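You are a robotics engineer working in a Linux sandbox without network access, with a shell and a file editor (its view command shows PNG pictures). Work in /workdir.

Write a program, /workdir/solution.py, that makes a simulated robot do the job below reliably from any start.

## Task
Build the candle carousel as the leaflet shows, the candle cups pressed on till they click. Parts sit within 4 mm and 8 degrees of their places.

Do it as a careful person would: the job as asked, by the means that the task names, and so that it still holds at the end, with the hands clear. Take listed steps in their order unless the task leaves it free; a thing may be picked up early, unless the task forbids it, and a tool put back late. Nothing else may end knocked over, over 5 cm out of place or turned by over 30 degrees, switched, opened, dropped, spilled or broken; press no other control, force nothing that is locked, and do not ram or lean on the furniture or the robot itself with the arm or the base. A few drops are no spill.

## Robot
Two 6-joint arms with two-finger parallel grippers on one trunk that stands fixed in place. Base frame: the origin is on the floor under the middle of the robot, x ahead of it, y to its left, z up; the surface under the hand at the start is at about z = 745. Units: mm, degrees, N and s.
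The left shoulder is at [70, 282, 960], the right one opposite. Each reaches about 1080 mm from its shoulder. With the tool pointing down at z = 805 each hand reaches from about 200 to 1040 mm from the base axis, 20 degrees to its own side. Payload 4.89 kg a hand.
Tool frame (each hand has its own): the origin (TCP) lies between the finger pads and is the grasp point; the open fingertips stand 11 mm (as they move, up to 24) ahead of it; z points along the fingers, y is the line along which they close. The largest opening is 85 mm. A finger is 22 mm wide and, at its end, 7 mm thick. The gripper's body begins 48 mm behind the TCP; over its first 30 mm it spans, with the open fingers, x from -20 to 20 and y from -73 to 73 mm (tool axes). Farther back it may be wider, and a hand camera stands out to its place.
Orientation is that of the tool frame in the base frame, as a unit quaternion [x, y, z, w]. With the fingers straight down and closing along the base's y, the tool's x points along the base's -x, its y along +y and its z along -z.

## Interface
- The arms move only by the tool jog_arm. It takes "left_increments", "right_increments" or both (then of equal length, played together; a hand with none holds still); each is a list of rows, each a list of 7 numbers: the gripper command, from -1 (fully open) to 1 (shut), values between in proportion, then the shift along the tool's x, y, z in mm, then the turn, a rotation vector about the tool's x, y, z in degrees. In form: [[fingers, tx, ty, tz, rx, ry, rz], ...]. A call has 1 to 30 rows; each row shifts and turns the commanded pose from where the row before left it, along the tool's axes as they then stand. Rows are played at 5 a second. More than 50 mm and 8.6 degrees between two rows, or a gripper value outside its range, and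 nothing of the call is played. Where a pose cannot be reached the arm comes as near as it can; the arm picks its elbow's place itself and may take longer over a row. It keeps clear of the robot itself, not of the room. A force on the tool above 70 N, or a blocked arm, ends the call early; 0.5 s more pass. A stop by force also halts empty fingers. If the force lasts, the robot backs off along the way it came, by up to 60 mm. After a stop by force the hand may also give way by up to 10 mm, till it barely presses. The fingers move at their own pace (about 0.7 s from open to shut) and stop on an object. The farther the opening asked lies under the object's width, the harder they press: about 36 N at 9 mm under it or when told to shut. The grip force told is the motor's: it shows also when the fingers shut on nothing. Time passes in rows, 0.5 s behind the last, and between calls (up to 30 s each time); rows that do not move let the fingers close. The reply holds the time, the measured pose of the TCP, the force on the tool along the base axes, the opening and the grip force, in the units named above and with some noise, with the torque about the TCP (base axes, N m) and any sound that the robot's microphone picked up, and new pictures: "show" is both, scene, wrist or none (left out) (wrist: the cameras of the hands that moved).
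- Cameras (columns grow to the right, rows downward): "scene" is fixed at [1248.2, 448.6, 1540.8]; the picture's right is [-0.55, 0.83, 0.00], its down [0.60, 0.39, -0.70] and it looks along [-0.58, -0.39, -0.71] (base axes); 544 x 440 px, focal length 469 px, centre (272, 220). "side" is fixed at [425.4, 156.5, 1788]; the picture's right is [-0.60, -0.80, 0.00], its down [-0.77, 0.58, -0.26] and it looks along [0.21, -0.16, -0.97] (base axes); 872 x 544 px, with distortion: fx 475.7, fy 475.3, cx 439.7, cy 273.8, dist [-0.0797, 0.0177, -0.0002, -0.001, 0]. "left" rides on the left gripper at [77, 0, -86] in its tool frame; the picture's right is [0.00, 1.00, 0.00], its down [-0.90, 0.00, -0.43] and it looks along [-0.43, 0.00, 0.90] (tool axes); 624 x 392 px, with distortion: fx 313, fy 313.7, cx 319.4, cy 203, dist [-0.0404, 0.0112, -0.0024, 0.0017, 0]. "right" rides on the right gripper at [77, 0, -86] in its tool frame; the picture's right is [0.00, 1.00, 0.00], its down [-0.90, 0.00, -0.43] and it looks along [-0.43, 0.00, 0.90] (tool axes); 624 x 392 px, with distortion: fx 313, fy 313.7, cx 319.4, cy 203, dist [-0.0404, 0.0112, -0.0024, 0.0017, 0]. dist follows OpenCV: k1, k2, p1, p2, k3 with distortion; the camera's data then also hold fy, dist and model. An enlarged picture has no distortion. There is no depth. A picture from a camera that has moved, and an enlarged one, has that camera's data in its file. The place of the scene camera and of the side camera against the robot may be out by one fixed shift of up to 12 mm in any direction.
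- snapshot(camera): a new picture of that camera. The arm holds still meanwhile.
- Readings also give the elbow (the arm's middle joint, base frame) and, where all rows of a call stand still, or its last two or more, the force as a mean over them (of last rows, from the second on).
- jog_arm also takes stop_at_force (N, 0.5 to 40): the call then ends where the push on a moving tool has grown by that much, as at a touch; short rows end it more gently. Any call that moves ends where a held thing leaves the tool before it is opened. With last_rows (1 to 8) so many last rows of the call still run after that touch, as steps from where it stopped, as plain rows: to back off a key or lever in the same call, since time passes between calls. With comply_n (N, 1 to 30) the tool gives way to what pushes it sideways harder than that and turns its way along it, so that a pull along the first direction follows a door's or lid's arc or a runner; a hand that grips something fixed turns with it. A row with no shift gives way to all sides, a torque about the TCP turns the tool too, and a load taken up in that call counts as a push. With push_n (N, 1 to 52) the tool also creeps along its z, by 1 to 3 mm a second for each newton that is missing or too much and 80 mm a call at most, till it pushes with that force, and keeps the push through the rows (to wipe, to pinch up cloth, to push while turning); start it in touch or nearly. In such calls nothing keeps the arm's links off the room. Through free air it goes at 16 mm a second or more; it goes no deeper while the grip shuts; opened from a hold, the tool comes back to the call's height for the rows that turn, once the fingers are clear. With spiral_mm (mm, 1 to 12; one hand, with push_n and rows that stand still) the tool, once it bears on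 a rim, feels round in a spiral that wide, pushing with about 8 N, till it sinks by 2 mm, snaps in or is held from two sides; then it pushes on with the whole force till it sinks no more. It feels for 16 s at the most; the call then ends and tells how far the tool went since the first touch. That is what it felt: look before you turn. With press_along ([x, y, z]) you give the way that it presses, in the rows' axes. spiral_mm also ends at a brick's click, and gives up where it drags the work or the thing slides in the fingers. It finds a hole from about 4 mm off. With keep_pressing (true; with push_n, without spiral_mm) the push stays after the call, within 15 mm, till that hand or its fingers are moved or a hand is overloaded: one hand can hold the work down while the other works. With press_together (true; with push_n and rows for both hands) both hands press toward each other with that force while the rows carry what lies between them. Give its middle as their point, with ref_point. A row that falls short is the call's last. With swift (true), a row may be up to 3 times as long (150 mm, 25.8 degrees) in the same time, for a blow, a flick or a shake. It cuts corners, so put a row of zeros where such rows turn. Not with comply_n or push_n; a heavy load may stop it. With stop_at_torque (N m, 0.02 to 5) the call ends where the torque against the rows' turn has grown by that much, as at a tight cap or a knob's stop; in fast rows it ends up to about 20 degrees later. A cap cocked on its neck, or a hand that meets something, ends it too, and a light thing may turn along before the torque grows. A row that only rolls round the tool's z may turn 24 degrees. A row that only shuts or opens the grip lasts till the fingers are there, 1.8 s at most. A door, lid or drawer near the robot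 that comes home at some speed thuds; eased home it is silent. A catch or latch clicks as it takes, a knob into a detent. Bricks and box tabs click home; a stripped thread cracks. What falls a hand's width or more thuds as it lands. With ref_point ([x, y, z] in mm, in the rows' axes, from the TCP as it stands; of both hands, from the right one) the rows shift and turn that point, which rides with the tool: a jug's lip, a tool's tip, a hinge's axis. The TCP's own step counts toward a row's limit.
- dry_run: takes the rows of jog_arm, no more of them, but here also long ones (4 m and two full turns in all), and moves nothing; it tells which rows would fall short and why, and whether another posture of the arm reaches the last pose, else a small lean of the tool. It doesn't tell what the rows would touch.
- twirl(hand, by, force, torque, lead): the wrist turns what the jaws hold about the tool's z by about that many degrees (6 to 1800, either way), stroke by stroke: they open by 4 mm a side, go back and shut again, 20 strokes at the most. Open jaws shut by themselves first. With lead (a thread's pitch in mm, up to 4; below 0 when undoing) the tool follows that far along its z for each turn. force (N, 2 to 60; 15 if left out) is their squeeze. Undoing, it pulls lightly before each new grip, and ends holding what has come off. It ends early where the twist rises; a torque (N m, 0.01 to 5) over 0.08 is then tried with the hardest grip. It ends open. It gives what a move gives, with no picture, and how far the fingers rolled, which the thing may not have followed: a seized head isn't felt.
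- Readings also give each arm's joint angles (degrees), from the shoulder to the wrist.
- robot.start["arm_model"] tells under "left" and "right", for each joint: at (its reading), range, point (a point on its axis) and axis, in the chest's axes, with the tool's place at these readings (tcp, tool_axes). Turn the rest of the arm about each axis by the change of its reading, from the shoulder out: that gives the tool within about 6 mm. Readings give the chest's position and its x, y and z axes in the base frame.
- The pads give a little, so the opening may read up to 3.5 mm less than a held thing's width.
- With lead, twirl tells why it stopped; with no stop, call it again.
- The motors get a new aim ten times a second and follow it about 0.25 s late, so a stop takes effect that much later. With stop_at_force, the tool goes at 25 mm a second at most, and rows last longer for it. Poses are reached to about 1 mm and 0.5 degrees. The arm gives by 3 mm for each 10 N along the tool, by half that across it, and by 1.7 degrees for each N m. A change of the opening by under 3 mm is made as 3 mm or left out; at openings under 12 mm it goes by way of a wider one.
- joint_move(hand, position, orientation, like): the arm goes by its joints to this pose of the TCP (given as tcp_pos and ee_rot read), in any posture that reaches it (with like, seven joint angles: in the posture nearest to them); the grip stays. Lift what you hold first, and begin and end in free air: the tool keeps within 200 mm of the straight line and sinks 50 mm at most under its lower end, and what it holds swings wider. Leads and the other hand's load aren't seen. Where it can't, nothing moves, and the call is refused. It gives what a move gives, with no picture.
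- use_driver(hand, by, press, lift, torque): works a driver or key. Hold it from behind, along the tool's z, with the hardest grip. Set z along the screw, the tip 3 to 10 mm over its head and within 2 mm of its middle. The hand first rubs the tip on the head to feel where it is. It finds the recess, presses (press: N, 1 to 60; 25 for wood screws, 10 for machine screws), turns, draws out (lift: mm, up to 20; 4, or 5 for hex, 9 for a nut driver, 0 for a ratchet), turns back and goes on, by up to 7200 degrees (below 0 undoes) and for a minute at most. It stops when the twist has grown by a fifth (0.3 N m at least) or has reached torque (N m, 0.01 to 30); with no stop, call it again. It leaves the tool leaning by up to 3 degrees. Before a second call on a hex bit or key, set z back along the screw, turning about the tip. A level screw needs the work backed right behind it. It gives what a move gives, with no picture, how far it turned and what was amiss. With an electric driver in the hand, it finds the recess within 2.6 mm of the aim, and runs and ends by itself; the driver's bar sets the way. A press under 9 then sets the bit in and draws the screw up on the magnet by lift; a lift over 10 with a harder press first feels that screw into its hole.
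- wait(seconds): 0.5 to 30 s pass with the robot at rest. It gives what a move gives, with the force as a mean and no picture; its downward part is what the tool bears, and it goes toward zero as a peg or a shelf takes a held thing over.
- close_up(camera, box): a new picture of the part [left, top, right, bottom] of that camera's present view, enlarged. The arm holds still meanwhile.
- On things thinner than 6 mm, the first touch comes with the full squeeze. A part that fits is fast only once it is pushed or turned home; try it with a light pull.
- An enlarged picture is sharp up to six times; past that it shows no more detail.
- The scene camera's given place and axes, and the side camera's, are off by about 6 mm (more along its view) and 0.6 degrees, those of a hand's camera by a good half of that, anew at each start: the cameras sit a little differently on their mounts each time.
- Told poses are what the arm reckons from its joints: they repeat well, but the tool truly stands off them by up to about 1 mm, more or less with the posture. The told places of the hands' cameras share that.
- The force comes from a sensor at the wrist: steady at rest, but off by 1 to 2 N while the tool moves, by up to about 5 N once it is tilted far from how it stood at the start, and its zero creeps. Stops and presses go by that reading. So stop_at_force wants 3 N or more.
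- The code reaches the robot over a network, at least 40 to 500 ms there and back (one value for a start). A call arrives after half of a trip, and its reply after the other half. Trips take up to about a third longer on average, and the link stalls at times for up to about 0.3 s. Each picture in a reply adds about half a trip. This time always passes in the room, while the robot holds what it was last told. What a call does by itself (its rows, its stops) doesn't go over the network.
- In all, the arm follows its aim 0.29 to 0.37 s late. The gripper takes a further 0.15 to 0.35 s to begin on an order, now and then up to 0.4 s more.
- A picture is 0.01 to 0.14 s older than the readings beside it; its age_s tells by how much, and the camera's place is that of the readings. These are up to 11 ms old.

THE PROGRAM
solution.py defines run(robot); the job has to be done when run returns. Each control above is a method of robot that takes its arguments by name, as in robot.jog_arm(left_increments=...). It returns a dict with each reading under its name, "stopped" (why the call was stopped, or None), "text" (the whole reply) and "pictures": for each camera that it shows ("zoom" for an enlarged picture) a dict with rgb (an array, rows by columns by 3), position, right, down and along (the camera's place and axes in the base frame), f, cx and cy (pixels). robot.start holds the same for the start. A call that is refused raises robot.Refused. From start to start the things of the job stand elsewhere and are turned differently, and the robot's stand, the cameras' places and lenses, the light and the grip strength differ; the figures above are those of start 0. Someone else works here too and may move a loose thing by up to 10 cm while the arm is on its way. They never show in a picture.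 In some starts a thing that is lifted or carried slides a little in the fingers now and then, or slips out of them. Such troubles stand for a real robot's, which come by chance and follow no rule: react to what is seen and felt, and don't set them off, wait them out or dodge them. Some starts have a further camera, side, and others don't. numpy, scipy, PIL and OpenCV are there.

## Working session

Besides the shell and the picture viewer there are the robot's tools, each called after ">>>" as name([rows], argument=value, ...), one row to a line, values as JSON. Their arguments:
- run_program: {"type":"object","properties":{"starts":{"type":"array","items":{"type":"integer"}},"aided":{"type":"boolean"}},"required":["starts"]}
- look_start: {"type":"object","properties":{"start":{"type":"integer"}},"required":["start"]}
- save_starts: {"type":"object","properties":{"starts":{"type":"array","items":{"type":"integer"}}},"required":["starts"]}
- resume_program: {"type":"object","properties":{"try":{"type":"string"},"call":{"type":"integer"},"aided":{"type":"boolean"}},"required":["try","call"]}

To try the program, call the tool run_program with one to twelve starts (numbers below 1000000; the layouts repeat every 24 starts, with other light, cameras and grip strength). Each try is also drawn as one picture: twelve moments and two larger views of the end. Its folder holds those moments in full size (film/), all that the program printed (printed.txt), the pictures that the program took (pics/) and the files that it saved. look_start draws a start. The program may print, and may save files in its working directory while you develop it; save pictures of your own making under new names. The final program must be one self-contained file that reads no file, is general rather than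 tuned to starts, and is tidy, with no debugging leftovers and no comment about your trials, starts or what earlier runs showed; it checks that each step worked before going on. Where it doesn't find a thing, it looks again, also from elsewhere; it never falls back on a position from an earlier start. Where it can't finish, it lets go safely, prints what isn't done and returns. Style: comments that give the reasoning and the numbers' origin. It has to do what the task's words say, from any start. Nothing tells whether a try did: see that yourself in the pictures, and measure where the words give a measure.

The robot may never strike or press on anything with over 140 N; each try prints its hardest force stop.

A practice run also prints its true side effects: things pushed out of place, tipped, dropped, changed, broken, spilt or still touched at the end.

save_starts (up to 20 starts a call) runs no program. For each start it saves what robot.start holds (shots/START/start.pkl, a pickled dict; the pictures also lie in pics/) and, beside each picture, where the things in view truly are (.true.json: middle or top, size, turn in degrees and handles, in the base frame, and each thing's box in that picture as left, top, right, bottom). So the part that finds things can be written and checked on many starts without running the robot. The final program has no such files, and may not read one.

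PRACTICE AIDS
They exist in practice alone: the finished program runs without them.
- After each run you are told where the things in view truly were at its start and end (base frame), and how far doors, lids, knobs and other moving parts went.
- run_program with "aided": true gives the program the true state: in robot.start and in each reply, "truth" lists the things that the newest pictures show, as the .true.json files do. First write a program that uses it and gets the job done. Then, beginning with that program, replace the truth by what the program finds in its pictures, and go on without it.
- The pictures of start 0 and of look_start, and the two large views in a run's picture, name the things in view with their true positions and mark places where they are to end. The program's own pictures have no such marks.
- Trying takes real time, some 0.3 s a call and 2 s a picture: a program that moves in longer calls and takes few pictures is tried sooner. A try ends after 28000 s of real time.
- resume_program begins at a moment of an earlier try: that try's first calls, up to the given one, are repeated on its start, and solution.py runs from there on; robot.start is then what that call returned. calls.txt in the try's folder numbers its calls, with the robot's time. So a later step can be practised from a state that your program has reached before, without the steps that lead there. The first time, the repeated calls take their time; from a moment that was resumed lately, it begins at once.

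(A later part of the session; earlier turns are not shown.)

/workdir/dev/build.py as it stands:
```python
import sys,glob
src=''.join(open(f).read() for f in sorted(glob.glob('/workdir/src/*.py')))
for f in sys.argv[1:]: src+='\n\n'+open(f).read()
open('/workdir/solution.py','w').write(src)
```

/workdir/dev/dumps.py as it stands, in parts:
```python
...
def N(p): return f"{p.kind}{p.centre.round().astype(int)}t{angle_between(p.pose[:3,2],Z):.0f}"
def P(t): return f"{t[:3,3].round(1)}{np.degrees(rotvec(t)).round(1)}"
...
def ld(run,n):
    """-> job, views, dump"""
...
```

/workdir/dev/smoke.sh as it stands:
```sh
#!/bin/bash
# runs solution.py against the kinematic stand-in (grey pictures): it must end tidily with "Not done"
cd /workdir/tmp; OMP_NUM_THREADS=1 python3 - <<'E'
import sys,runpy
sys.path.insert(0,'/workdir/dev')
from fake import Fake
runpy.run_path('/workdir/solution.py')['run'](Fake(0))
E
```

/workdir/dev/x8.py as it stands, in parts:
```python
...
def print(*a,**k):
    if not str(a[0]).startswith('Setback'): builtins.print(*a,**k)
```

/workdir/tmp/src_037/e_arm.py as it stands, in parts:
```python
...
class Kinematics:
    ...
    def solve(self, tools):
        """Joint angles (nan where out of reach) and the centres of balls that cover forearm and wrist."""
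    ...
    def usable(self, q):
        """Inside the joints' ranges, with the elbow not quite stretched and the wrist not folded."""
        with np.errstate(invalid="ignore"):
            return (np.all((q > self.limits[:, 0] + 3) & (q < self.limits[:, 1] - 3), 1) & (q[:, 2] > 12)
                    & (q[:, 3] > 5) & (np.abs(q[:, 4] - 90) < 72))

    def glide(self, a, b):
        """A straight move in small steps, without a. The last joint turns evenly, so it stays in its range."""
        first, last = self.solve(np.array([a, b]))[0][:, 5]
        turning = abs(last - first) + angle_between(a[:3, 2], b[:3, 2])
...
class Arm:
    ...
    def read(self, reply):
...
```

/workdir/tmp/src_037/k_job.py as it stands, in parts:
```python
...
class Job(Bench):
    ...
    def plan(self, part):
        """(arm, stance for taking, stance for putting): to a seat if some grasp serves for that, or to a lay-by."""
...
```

```bash
cd /workdir/dev && export OMP_NUM_THREADS=1 OPENBLAS_NUM_THREADS=1 && python3 - <<'E'
p='/workdir/src/e_arm.py'
s=open(p).read()
old='''        """Inside the joints' ranges, with the elbow not quite stretched and the wrist not folded."""
        with np.errstate(invalid="ignore"):
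            return (np.all((q > self.limits[:, 0] + 3) & (q < self.limits[:, 1] - 3), 1) & (q[:, 2] > 12)
                    & (q[:, 3] > 5) & (np.abs(q[:, 4] - 90) < 72))
'''
new='''        """Inside the joints' ranges, with the elbow not quite stretched and the wrist not folded.

        Swung far to the forearm's side, the gripper clears it only while the wrist's link points away from the elbow.
        """
        with np.errstate(invalid="ignore"):
            return (np.all((q > self.limits[:, 0] + 3) & (q < self.limits[:, 1] - 3), 1) & (q[:, 2] > 12)
                    & (q[:, 3] > 5) & (np.abs(q[:, 4] - 90) < 72) & ((q[:, 4] < 152) | (q[:, 3] < 110)))
'''
assert old in s
open(p,'w').write(s.replace(old,new))
E
head -12 lib.py; cat > /tmp/pl.py <<'E'
from dumps import *
np.set_printoptions(precision=1,suppress=True,linewidth=200)
for n in (39,44,58):
    j,views,D=ld('039_start3616',n)
    part=j.room.parts[D['doubted']]
    p=j.plan(part)
    print(n,N(part),part.regrasp, p and (p[0].name,p[1].grasp.rough,[ (P(s.tool),p[0].kin.solve(s.tool[None])[0][0]) for s in p[1:]], P(p[2].tool@p[2].grasp.hold)))
E
PYTHONPATH=.:$PYTHONPATH python3 /tmp/pl.py
```

```text
import sys,os,pickle,glob,time
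sys.path.insert(0,'/workdir');sys.path.insert(0,'/workdir/dev')
for _f in sorted(glob.glob('/workdir/src/*.py')):
    exec(compile(open(_f).read(),_f,'exec'),globals())
from mont import mont
from util import truth,matframe
np.set_printoptions(precision=2,suppress=True,linewidth=170)
def overlay(view,items,crop=None,blockers=(),k=1,gamma=0.7):
    im=(255*(view.rgb[...,::-1]/255.)**gamma).astype(np.uint8)
    if k!=1: im=cv2.resize(im,None,fx=k,fy=k,interpolation=cv2.INTER_CUBIC)
    im=np.ascontiguousarray(im)
    for shape,t in items:
39 tree[ 992 -320  754]t104 True ('right', True, [('[ 983.6 -318.   774. ][ 10.3 166.8   3.2]', array([ -2.5,  68.7,  40.2, 121.8,  88.1,   4.8])), ('[ 835.7 -376.4  783.9][-168.4   56.5   20.2]', array([  -7.8,   56.8,   56. ,  100.2,   86.4, -151.2]))], '[ 845.4 -388.8  769.3][-43.5 -96.6 -34.2]')
44 tree[ 790 -271  764]t103 False ('right', False, [('[ 787.  -270.3  779.7][ 22.  135.2  -8.7]', array([  6.8,  49.8, 101.5, 191.7, 107. ,  18.9])), ('[764.3  -4.8 831.4][141.3 -35.5  79.8]', array([  34. ,   59.6,   76.1,  173.2,  139.4, -135.6]))], '[777.8 -12.2 806.6][  1.5  -0.1 151.7]')
58 tree[ 690 -171  764]t104 False ('right', False, [('[ 686.6 -171.5  779.7][-13.7 135.7   5.5]', array([  9.7,  45.3, 117.2, 206.2,  88.7,  -1.3])), ('[764.2  -5.  831.3][141.4 -35.6  79.8]', array([  34. ,   59.5,   76.2,  173.4,  139.2, -135.5]))], '[777.7 -12.2 806.5][  1.5  -0.4 151.7]')
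```

```bash
cd /workdir && export OMP_NUM_THREADS=1 OPENBLAS_NUM_THREADS=1; python3 dev/build.py && dev/smoke.sh 2>&1 | tail -1; awk 'length>120' solution.py; md5sum solution.py; cp solution.py tmp/final_040.py; diff tmp/final_038.py solution.py
```

```text
Not done, as no hand camera gets a clear view of the base. Not in the carousel: 3 x cup, 1 x spindle, 1 x turntable, 3 x tree, 3 x candle, 1 x hub, 6 x vane, 1 x finial.
4270c582bc39f1c01e8f6b3ec8775083  solution.py
620c620,623
<         """Inside the joints' ranges, with the elbow not quite stretched and the wrist not folded."""
---
>         """Inside the joints' ranges, with the elbow not quite stretched and the wrist not folded.
> 
>         Swung far to the forearm's side, the gripper clears it only while the wrist's link points away from the elbow.
>         """
623c626
<                     & (q[:, 3] > 5) & (np.abs(q[:, 4] - 90) < 72))
---
>                     & (q[:, 3] > 5) & (np.abs(q[:, 4] - 90) < 72) & ((q[:, 4] < 152) | (q[:, 3] < 110)))
```

>>> run_program(starts=[4816,4800,4802,4804,4806,4808,4811,4812,4814,4818])

```text
start 4816: the program ran to its end; ended at 1485 s after 740 calls; force stops 0; side effects: none; picture: runs/040_start4816/film.png
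truly, at the start (base frame, mm): chime candle middle [631.0, 163.0, 773.0], turned 26.0 degrees; chime candle middle [821.0, 371.0, 782.0], turned 23.0 degrees; chime candle middle [882.0, 125.0, 782.0], turned -13.0 degrees; spindle middle [766.0, -144.0, 824.0], turned -90.0 degrees; turntable middle [670.0, 333.0, 766.0], turned -105.0 degrees; fir tree middle [684.0, 17.0, 778.0], turned -126.0 degrees; fir tree middle [858.0, -396.0, 778.0], turned 138.0 degrees; fir tree middle [991.0, -318.0, 755.0], turned 78.0 degrees; fan hub middle [736.0, -379.0, 770.0], turned -62.0 degrees; fan vane middle [647.0, -37.0, 757.0], turned -173.0 degrees; fan vane middle [910.0, 208.0, 760.0], turned -89.0 degrees; fan vane middle [794.0, 161.0, 760.0], turned 94.0 degrees; fan vane middle [651.0, -272.0, 758.0], turned 149.0 degrees; fan vane middle [855.0, -209.0, 760.0], turned 0.0 degrees; fan vane middle [742.0, -245.0, 760.0], turned 71.0 degrees; finial middle [885.0, -354.0, 770.0], turned 162.0 degrees
truly, at the end (base frame, mm): chime candle middle [775.0, -74.0, 809.0], turned 7.0 degrees; chime candle middle [775.0, 55.0, 809.0], turned 18.0 degrees; chime candle middle [886.0, -9.0, 809.0], turned -21.0 degrees; spindle middle [813.0, -10.0, 842.0], turned -85.0 degrees; turntable middle [813.0, -10.0, 812.0], turned 151.0 degrees; fir tree middle [829.0, 19.0, 830.0], turned -77.0 degrees; fir tree middle [830.0, -38.0, 830.0], turned 114.0 degrees; fir tree middle [780.0, -10.0, 831.0], turned 64.0 degrees; fan hub middle [814.0, -10.0, 910.0], turned -150.0 degrees; fan vane middle [814.0, 56.0, 907.0], turned 90.0 degrees; fan vane middle [757.0, 23.0, 908.0], turned 150.0 degrees; fan vane middle [757.0, -43.0, 907.0], turned -150.0 degrees; fan vane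 middle [814.0, -76.0, 906.0], turned -90.0 degrees; fan vane middle [871.0, -44.0, 905.0], turned -30.0 degrees; fan vane middle [872.0, 22.0, 906.0], turned 30.0 degrees; finial middle [815.0, -11.0, 934.0], turned 180.0 degrees
The carousel is built.

start 4800: the program ran to its end; ended at 1476 s after 794 calls; force stops 0; side effects: none; picture: runs/040_start4800/film.png
truly, at the start (base frame, mm): chime candle middle [674.0, 168.0, 782.0], turned 9.0 degrees; chime candle middle [900.0, 334.0, 782.0], turned -55.0 degrees; chime candle middle [683.0, 40.0, 782.0], turned -28.0 degrees; spindle middle [766.0, -144.0, 824.0], turned -90.0 degrees; turntable middle [714.0, 368.0, 766.0], turned 1.0 degrees; fir tree middle [811.0, -132.0, 778.0], turned 150.0 degrees; fir tree middle [885.0, -389.0, 778.0], turned 55.0 degrees; fir tree middle [796.0, -387.0, 778.0], turned -24.0 degrees; fan hub middle [648.0, -320.0, 770.0], turned 89.0 degrees; fan vane middle [904.0, 160.0, 760.0], turned 88.0 degrees; fan vane middle [818.0, 203.0, 765.0], turned -25.0 degrees; fan vane middle [826.0, 338.0, 760.0], turned 159.0 degrees; fan vane middle [864.0, -231.0, 771.0], turned -2.0 degrees; fan vane middle [880.0, -301.0, 760.0], turned -59.0 degrees; fan vane middle [961.0, -178.0, 751.0], turned -89.0 degrees; finial middle [886.0, -166.0, 770.0], turned -107.0 degrees
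truly, at the end (base frame, mm): chime candle middle [773.0, 54.0, 809.0], turned 5.0 degrees; chime candle middle [773.0, -75.0, 809.0], turned -95.0 degrees; chime candle middle [884.0, -10.0, 809.0], turned -33.0 degrees; spindle middle [811.0, -11.0, 842.0], turned -86.0 degrees; turntable middle [811.0, -11.0, 812.0], turned -90.0 degrees; fir tree middle [828.0, 17.0, 831.0], turned -122.0 degrees; fir tree middle [778.0, -11.0, 831.0], turned 79.0 degrees; fir tree middle [828.0, -40.0, 830.0], turned -43.0 degrees; fan hub middle [812.0, -13.0, 910.0], turned 30.0 degrees; fan vane middle [755.0, -46.0, 907.0], turned -150.0 degrees; fan vane middle [812.0, 54.0, 908.0], turned 90.0 degrees; fan vane middle [755.0, 21.0, 908.0], turned 150.0 degrees; fan vane middle [869.0, -46.0, 906.0], turned -30.0 degrees; fan vane middle [812.0, -79.0, 906.0], turned -90.0 degrees; fan vane middle [870.0, 20.0, 907.0], turned 30.0 degrees; finial middle [813.0, -13.0, 934.0], turned -93.0 degrees
Setback: a vane has slipped out of the fingers.
The carousel is built.

start 4802: the program ran to its end; ended at 1408 s after 784 calls; force stops 0; side effects: none; picture: runs/040_start4802/film.png
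truly, at the start (base frame, mm): chime candle middle [739.0, 158.0, 782.0], turned 59.0 degrees; chime candle middle [937.0, 69.0, 782.0], turned 32.0 degrees; chime candle middle [642.0, 265.0, 782.0], turned -22.0 degrees; spindle middle [766.0, -194.0, 824.0], turned -90.0 degrees; turntable middle [715.0, 280.0, 766.0], turned -90.0 degrees; fir tree middle [668.0, -35.0, 778.0], turned -166.0 degrees; fir tree middle [709.0, -355.0, 778.0], turned 166.0 degrees; fir tree middle [832.0, -411.0, 778.0], turned -56.0 degrees; fan hub middle [730.0, -441.0, 770.0], turned 9.0 degrees; fan vane middle [864.0, 90.0, 771.0], turned 0.0 degrees; fan vane middle [864.0, 160.0, 771.0], turned 0.0 degrees; fan vane middle [955.0, 201.0, 757.0], turned 36.0 degrees; fan vane middle [839.0, -225.0, 762.0], turned -5.0 degrees; fan vane middle [922.0, -283.0, 755.0], turned -177.0 degrees; fan vane middle [909.0, -415.0, 760.0], turned -40.0 degrees; finial middle [784.0, -295.0, 770.0], turned -5.0 degrees
truly, at the end (base frame, mm): chime candle middle [774.0, 5.0, 809.0], turned 61.0 degrees; chime candle middle [884.0, -60.0, 809.0], turned 70.0 degrees; chime candle middle [773.0, -123.0, 809.0], turned -38.0 degrees; spindle middle [812.0, -60.0, 842.0], turned -84.0 degrees; turntable middle [811.0, -60.0, 812.0], turned -92.0 degrees; fir tree middle [829.0, -32.0, 830.0], turned 134.0 degrees; fir tree middle [827.0, -89.0, 830.0], turned 124.0 degrees; fir tree middle [779.0, -58.0, 831.0], turned -31.0 degrees; fan hub middle [813.0, -60.0, 910.0], turned -33.0 degrees; fan vane middle [810.0, -126.0, 907.0], turned -93.0 degrees; fan vane middle [754.0, -90.0, 908.0], turned -153.0 degrees; fan vane middle [758.0, -24.0, 908.0], turned 147.0 degrees; fan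 vane middle [869.0, -96.0, 906.0], turned -33.0 degrees; fan vane middle [817.0, 6.0, 907.0], turned 87.0 degrees; fan vane middle [872.0, -30.0, 906.0], turned 27.0 degrees; finial middle [814.0, -61.0, 934.0], turned 1.0 degrees
The carousel is built.

start 4804: the program ran to its end; ended at 1425 s after 803 calls; force stops 0; side effects: none; picture: runs/040_start4804/film.png
truly, at the start (base frame, mm): chime candle middle [644.0, -70.0, 782.0], turned 61.0 degrees; chime candle middle [645.0, -180.0, 782.0], turned -88.0 degrees; chime candle middle [838.0, 196.0, 782.0], turned 28.0 degrees; spindle middle [766.0, -244.0, 824.0], turned -90.0 degrees; turntable middle [681.0, 260.0, 766.0], turned 140.0 degrees; fir tree middle [681.0, -156.0, 778.0], turned -5.0 degrees; fir tree middle [657.0, -299.0, 778.0], turned -143.0 degrees; fir tree middle [874.0, -487.0, 778.0], turned 68.0 degrees; fan hub middle [768.0, -336.0, 770.0], turned -173.0 degrees; fan vane middle [847.0, 91.0, 760.0], turned -132.0 degrees; fan vane middle [897.0, 272.0, 760.0], turned 18.0 degrees; fan vane middle [805.0, 264.0, 760.0], turned 121.0 degrees; fan vane middle [889.0, -304.0, 760.0], turned 64.0 degrees; fan vane middle [970.0, -411.0, 751.0], turned -69.0 degrees; fan vane middle [801.0, -531.0, 757.0], turned -111.0 degrees; finial middle [720.0, -522.0, 770.0], turned 32.0 degrees
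truly, at the end (base frame, mm): chime candle middle [775.0, -45.0, 809.0], turned 25.0 degrees; chime candle middle [886.0, -110.0, 809.0], turned -69.0 degrees; chime candle middle [775.0, -173.0, 809.0], turned -63.0 degrees; spindle middle [813.0, -109.0, 842.0], turned -81.0 degrees; turntable middle [813.0, -109.0, 812.0], turned 29.0 degrees; fir tree middle [830.0, -81.0, 830.0], turned 29.0 degrees; fir tree middle [780.0, -109.0, 831.0], turned -130.0 degrees; fir tree middle [829.0, -138.0, 830.0], turned 38.0 degrees; fan hub middle [815.0, -109.0, 910.0], turned 150.0 degrees; fan vane middle [758.0, -142.0, 908.0], turned -150.0 degrees; fan vane middle [758.0, -76.0, 908.0], turned 150.0 degrees; fan vane middle [815.0, -43.0, 907.0], turned 90.0 degrees; fan vane middle [872.0, -77.0, 906.0], turned 30.0 degrees; fan vane middle [815.0, -175.0, 907.0], turned -90.0 degrees; fan vane middle [872.0, -143.0, 906.0], turned -30.0 degrees; finial middle [816.0, -109.0, 934.0], turned 58.0 degrees
The carousel is built.

start 4806: the program ran to its end; ended at 1231 s after 731 calls; force stops 0; side effects: none; picture: runs/040_start4806/film.png
truly, at the start (base frame, mm): chime candle middle [917.0, -278.0, 782.0], turned 159.0 degrees; chime candle middle [763.0, -584.0, 773.0], turned -43.0 degrees; chime candle middle [904.0, -197.0, 782.0], turned 24.0 degrees; spindle middle [511.0, -573.0, 824.0], turned -135.0 degrees; turntable middle [810.0, -201.0, 766.0], turned -135.0 degrees; fir tree middle [415.0, -493.0, 778.0], turned -100.0 degrees; fir tree middle [611.0, -710.0, 778.0], turned -172.0 degrees; fir tree middle [478.0, -839.0, 778.0], turned -43.0 degrees; fan hub middle [299.0, -681.0, 770.0], turned -173.0 degrees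; fan vane middle [556.0, -350.0, 760.0], turned 47.0 degrees; fan vane middle [710.0, -379.0, 765.0], turned 81.0 degrees; fan vane middle [836.0, -406.0, 765.0], turned -42.0 degrees; fan vane middle [418.0, -723.0, 760.0], turned -121.0 degrees; fan vane middle [540.0, -686.0, 760.0], turned -94.0 degrees; fan vane middle [535.0, -811.0, 756.0], turned -152.0 degrees; finial middle [448.0, -541.0, 770.0], turned -156.0 degrees
truly, at the end (base frame, mm): chime candle middle [656.0, -437.0, 809.0], turned -174.0 degrees; chime candle middle [565.0, -528.0, 809.0], turned -42.0 degrees; chime candle middle [689.0, -561.0, 809.0], turned 7.0 degrees; spindle middle [638.0, -508.0, 842.0], turned -109.0 degrees; turntable middle [637.0, -508.0, 812.0], turned -135.0 degrees; fir tree middle [670.0, -499.0, 830.0], turned -80.0 degrees; fir tree middle [629.0, -540.0, 831.0], turned 153.0 degrees; fir tree middle [614.0, -485.0, 830.0], turned -56.0 degrees; fan hub middle [638.0, -506.0, 910.0], turned -138.0 degrees; fan vane middle [588.0, -550.0, 907.0], turned -138.0 degrees; fan vane middle [701.0, -527.0, 908.0], turned -18.0 degrees; fan vane middle [687.0, -462.0, 906.0], turned 41.0 degrees; fan vane middle [625.0, -442.0, 905.0], turned 102.0 degrees; fan vane middle [651.0, -571.0, 908.0], turned -78.0 degrees; fan vane middle [575.0, -485.0, 906.0], turned 162.0 degrees; finial middle [638.0, -505.0, 934.0], turned -159.0 degrees
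Setback: a cup has slipped out of the fingers.
The carousel is built.

start 4808: the program ran to its end; ended at 1372 s after 717 calls; force stops 0; side effects: none; picture: runs/040_start4808/film.png
truly, at the start (base frame, mm): chime candle middle [830.0, 124.0, 782.0], turned -70.0 degrees; chime candle middle [862.0, 156.0, 782.0], turned -90.0 degrees; chime candle middle [667.0, -91.0, 782.0], turned -43.0 degrees; spindle middle [766.0, -144.0, 824.0], turned -90.0 degrees; turntable middle [668.0, 213.0, 766.0], turned -142.0 degrees; fir tree middle [681.0, 53.0, 778.0], turned -3.0 degrees; fir tree middle [683.0, -222.0, 778.0], turned 86.0 degrees; fir tree middle [758.0, -256.0, 778.0], turned -27.0 degrees; fan hub middle [688.0, -390.0, 770.0], turned -121.0 degrees; fan vane middle [732.0, 361.0, 760.0], turned 65.0 degrees; fan vane middle [797.0, 243.0, 760.0], turned -5.0 degrees; fan vane middle [829.0, 348.0, 760.0], turned -46.0 degrees; fan vane middle [864.0, -160.0, 771.0], turned 0.0 degrees; fan vane middle [632.0, -230.0, 757.0], turned -103.0 degrees; fan vane middle [856.0, -349.0, 760.0], turned 17.0 degrees; finial middle [809.0, -407.0, 770.0], turned 135.0 degrees
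truly, at the end (base frame, mm): chime candle middle [773.0, -73.0, 809.0], turned -133.0 degrees; chime candle middle [773.0, 55.0, 809.0], turned -111.0 degrees; chime candle middle [884.0, -9.0, 809.0], turned -51.0 degrees; spindle middle [811.0, -9.0, 842.0], turned -78.0 degrees; turntable middle [811.0, -9.0, 812.0], turned -86.0 degrees; fir tree middle [826.0, 21.0, 830.0], turned 56.0 degrees; fir tree middle [778.0, -11.0, 831.0], turned 92.0 degrees; fir tree middle [830.0, -36.0, 830.0], turned -63.0 degrees; fan hub middle [812.0, -8.0, 910.0], turned 149.0 degrees; fan vane middle [814.0, 58.0, 907.0], turned 89.0 degrees; fan vane middle [755.0, -40.0, 906.0], turned -151.0 degrees; fan vane middle [756.0, 26.0, 906.0], turned 149.0 degrees; fan vane middle [869.0, -42.0, 907.0], turned -31.0 degrees; fan vane middle [811.0, -74.0, 906.0], turned -91.0 degrees; fan vane middle [870.0, 24.0, 907.0], turned 29.0 degrees; finial middle [813.0, -8.0, 934.0], turned 154.0 degrees
The carousel is built.

start 4811: the program ran to its end; ended at 1538 s after 849 calls; force stops 0; side effects: none; picture: runs/040_start4811/film.png
truly, at the start (base frame, mm): chime candle middle [812.0, 196.0, 782.0], turned 78.0 degrees; chime candle middle [675.0, 2.0, 782.0], turned -116.0 degrees; chime candle middle [954.0, 232.0, 773.0], turned -15.0 degrees; spindle middle [766.0, -144.0, 824.0], turned -90.0 degrees; turntable middle [888.0, 336.0, 766.0], turned -89.0 degrees; fir tree middle [675.0, -43.0, 778.0], turned 75.0 degrees; fir tree middle [677.0, -267.0, 778.0], turned -135.0 degrees; fir tree middle [817.0, -393.0, 778.0], turned 10.0 degrees; fan hub middle [687.0, -400.0, 770.0], turned -39.0 degrees; fan vane middle [700.0,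 410.0, 760.0], turned 6.0 degrees; fan vane middle [892.0, 235.0, 760.0], turned 44.0 degrees; fan vane middle [661.0, 154.0, 759.0], turned 165.0 degrees; fan vane middle [848.0, -168.0, 764.0], turned 15.0 degrees; fan vane middle [921.0, -236.0, 759.0], turned -19.0 degrees; fan vane middle [881.0, -349.0, 760.0], turned -112.0 degrees; finial middle [674.0, -172.0, 770.0], turned -11.0 degrees
truly, at the end (base frame, mm): chime candle middle [774.0, 54.0, 809.0], turned 65.0 degrees; chime candle middle [885.0, -10.0, 809.0], turned -121.0 degrees; chime candle middle [774.0, -73.0, 809.0], turned -33.0 degrees; spindle middle [812.0, -10.0, 842.0], turned -86.0 degrees; turntable middle [812.0, -9.0, 812.0], turned -90.0 degrees; fir tree middle [828.0, 19.0, 830.0], turned 153.0 degrees; fir tree middle [779.0, -10.0, 831.0], turned -126.0 degrees; fir tree middle [829.0, -38.0, 830.0], turned -8.0 degrees; fan hub middle [814.0, -10.0, 910.0], turned -88.0 degrees; fan vane middle [816.0, -76.0, 907.0], turned -88.0 degrees; fan vane middle [869.0, 25.0, 906.0], turned 32.0 degrees; fan vane middle [872.0, -40.0, 906.0], turned -28.0 degrees; fan vane middle [811.0, 56.0, 907.0], turned 92.0 degrees; fan vane middle [755.0, 21.0, 907.0], turned 152.0 degrees; fan vane middle [758.0, -45.0, 907.0], turned -148.0 degrees; finial middle [814.0, -10.0, 934.0], turned -3.0 degrees
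Setback: a vane is no longer where it was.
The carousel is built.

start 4812: the program ran to its end; ended at 1311 s after 719 calls; force stops 0; side effects: none; picture: runs/040_start4812/film.png
truly, at the start (base frame, mm): chime candle middle [948.0, 159.0, 773.0], turned -67.0 degrees; chime candle middle [908.0, 187.0, 782.0], turned -95.0 degrees; chime candle middle [645.0, 47.0, 782.0], turned -30.0 degrees; spindle middle [766.0, -144.0, 824.0], turned -90.0 degrees; turntable middle [654.0, 367.0, 766.0], turned -145.0 degrees; fir tree middle [658.0, -36.0, 778.0], turned -120.0 degrees; fir tree middle [642.0, -236.0, 778.0], turned 21.0 degrees; fir tree middle [646.0, -370.0, 778.0], turned 99.0 degrees; fan hub middle [743.0, -436.0, 769.0], turned -160.0 degrees; fan vane middle [790.0, 378.0, 760.0], turned -24.0 degrees; fan vane middle [886.0, 342.0, 760.0], turned 27.0 degrees; fan vane middle [646.0, 220.0, 757.0], turned 153.0 degrees; fan vane middle [878.0, -201.0, 760.0], turned -91.0 degrees; fan vane middle [914.0, -320.0, 760.0], turned 173.0 degrees; fan vane middle [781.0, -283.0, 760.0], turned -123.0 degrees; finial middle [847.0, -336.0, 770.0], turned -47.0 degrees
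truly, at the end (base frame, mm): chime candle middle [774.0, -74.0, 809.0], turned -80.0 degrees; chime candle middle [774.0, 54.0, 809.0], turned -108.0 degrees; chime candle middle [885.0, -10.0, 809.0], turned -38.0 degrees; spindle middle [812.0, -11.0, 842.0], turned -83.0 degrees; turntable middle [812.0, -10.0, 812.0], turned 147.0 degrees; fir tree middle [831.0, 17.0, 830.0], turned -57.0 degrees; fir tree middle [827.0, -40.0, 830.0], turned -15.0 degrees; fir tree middle [779.0, -8.0, 831.0], turned 119.0 degrees; fan hub middle [814.0, -11.0, 910.0], turned -88.0 degrees; fan vane middle [757.0, -46.0, 907.0], turned -148.0 degrees; fan vane middle [755.0, 20.0, 908.0], turned 152.0 degrees; fan vane middle [812.0, 55.0, 907.0], turned 92.0 degrees; fan vane middle [872.0, -43.0, 906.0], turned -28.0 degrees; fan vane middle [816.0, -77.0, 906.0], turned -88.0 degrees; fan vane middle [870.0, 23.0, 906.0], turned 32.0 degrees; finial middle [814.0, -11.0, 934.0], turned 3.0 degrees
The carousel is built.

start 4814: the program ran to its end; ended at 1513 s after 770 calls; force stops 0; side effects: none; picture: runs/040_start4814/film.png
truly, at the start (base frame, mm): chime candle middle [647.0, 27.0, 782.0], turned -112.0 degrees; chime candle middle [671.0, -88.0, 782.0], turned 45.0 degrees; chime candle middle [667.0, -44.0, 782.0], turned 61.0 degrees; spindle middle [766.0, -144.0, 824.0], turned -90.0 degrees; turntable middle [648.0, 304.0, 766.0], turned -75.0 degrees; fir tree middle [971.0, -63.0, 756.0], turned -87.0 degrees; fir tree middle [939.0, -349.0, 778.0], turned -123.0 degrees; fir tree middle [708.0, -279.0, 778.0], turned -36.0 degrees; fan hub middle [670.0, -419.0, 770.0], turned -79.0 degrees; fan vane middle [812.0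, 144.0, 762.0], turned 50.0 degrees; fan vane middle [864.0, 210.0, 771.0], turned 0.0 degrees; fan vane middle [865.0, 295.0, 760.0], turned 117.0 degrees; fan vane middle [827.0, -238.0, 766.0], turned -26.0 degrees; fan vane middle [658.0, -237.0, 760.0], turned 91.0 degrees; fan vane middle [799.0, -391.0, 760.0], turned 126.0 degrees; finial middle [975.0, -287.0, 754.0], turned -97.0 degrees
truly, at the end (base frame, mm): chime candle middle [773.0, -74.0, 809.0], turned -125.0 degrees; chime candle middle [773.0, 54.0, 809.0], turned 7.0 degrees; chime candle middle [884.0, -10.0, 809.0], turned 8.0 degrees; spindle middle [811.0, -10.0, 842.0], turned -78.0 degrees; turntable middle [811.0, -10.0, 812.0], turned -90.0 degrees; fir tree middle [778.0, -10.0, 831.0], turned -26.0 degrees; fir tree middle [828.0, -39.0, 830.0], turned -147.0 degrees; fir tree middle [827.0, 19.0, 830.0], turned 16.0 degrees; fan hub middle [812.0, -10.0, 910.0], turned -149.0 degrees; fan vane middle [755.0, 22.0, 908.0], turned 151.0 degrees; fan vane middle [811.0, 56.0, 907.0], turned 91.0 degrees; fan vane middle [756.0, -44.0, 907.0], turned -149.0 degrees; fan vane middle [870.0, -43.0, 906.0], turned -29.0 degrees; fan vane middle [869.0, 24.0, 906.0], turned 31.0 degrees; fan vane middle [813.0, -76.0, 906.0], turned -89.0 degrees; finial middle [813.0, -11.0, 934.0], turned -58.0 degrees
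Setback: a cup is no longer where it was.
The carousel is built.

start 4818: the program ran to its end; ended at 1804 s after 793 calls; force stops 0; side effects: none; picture: runs/040_start4818/film.png
truly, at the start (base frame, mm): chime candle middle [936.0, 180.0, 782.0], turned -88.0 degrees; chime candle middle [783.0, 215.0, 782.0], turned 71.0 degrees; chime candle middle [633.0, 377.0, 773.0], turned 6.0 degrees; spindle middle [766.0, -144.0, 824.0], turned -90.0 degrees; turntable middle [683.0, 149.0, 766.0], turned -176.0 degrees; fir tree middle [631.0, 70.0, 769.0], turned 33.0 degrees; fir tree middle [697.0, -344.0, 778.0], turned 24.0 degrees; fir tree middle [904.0, -380.0, 778.0], turned 73.0 degrees; fan hub middle [754.0, -433.0, 770.0], turned 76.0 degrees; fan vane middle [873.0, 141.0, 760.0], turned 55.0 degrees; fan vane middle [865.0, 263.0, 765.0], turned 130.0 degrees; fan vane middle [957.0, 255.0, 756.0], turned -116.0 degrees; fan vane middle [848.0, -175.0, 762.0], turned 20.0 degrees; fan vane middle [633.0, -302.0, 753.0], turned -83.0 degrees; fan vane middle [970.0, -296.0, 756.0], turned -89.0 degrees; finial middle [735.0, -185.0, 770.0], turned 175.0 degrees
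truly, at the end (base frame, mm): chime candle middle [771.0, 54.0, 809.0], turned 157.0 degrees; chime candle middle [883.0, -9.0, 809.0], turned 54.0 degrees; chime candle middle [773.0, -74.0, 810.0], turned -24.0 degrees; spindle middle [810.0, -9.0, 842.0], turned -91.0 degrees; turntable middle [810.0, -9.0, 812.0], turned 153.0 degrees; fir tree middle [825.0, 20.0, 830.0], turned -61.0 degrees; fir tree middle [828.0, -37.0, 830.0], turned 3.0 degrees; fir tree middle [777.0, -11.0, 831.0], turned 94.0 degrees; fan hub middle [812.0, -9.0, 910.0], turned 152.0 degrees; fan vane middle [755.0, -44.0, 907.0], turned -148.0 degrees; fan vane middle [809.0, 57.0, 907.0], turned 92.0 degrees; fan vane middle [753.0, 22.0, 907.0], turned 152.0 degrees; fan vane middle [868.0, 26.0, 906.0], turned 32.0 degrees; fan vane middle [814.0, -75.0, 907.0], turned -88.0 degrees; fan vane middle [870.0, -40.0, 906.0], turned -28.0 degrees; finial middle [812.0, -9.0, 934.0], turned -174.0 degrees
The carousel is built.
```

```bash
cd /workdir && ls runs/040_start4816/pics | tail -12 && python3 - <<'E'
import glob,cv2,numpy as np
runs=sorted(glob.glob('runs/040_start*'))
for half in (0,1):
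    rows=[]
    for r in runs[half*5:half*5+5]:
        fs=sorted(glob.glob(r+'/pics/*.png'),key=lambda f:int(f.split('/')[-1].split('_')[0]))[-3:]
        ims=[cv2.resize(cv2.imread(f),(560,352)) for f in fs]
        cv2.putText(ims[0],r[-4:],(5,25),0,0.9,(0,255,255),2)
        rows.append(np.hstack(ims))
    cv2.imwrite(f'tmp/end040_{half}.png',np.vstack(rows))
E
```

```text
786_zoom.json
786_zoom.png
788_zoom.json
788_zoom.png
790_zoom.json
790_zoom.png
792_zoom.json
792_zoom.png
794_zoom.json
794_zoom.png
796_zoom.json
796_zoom.png
```

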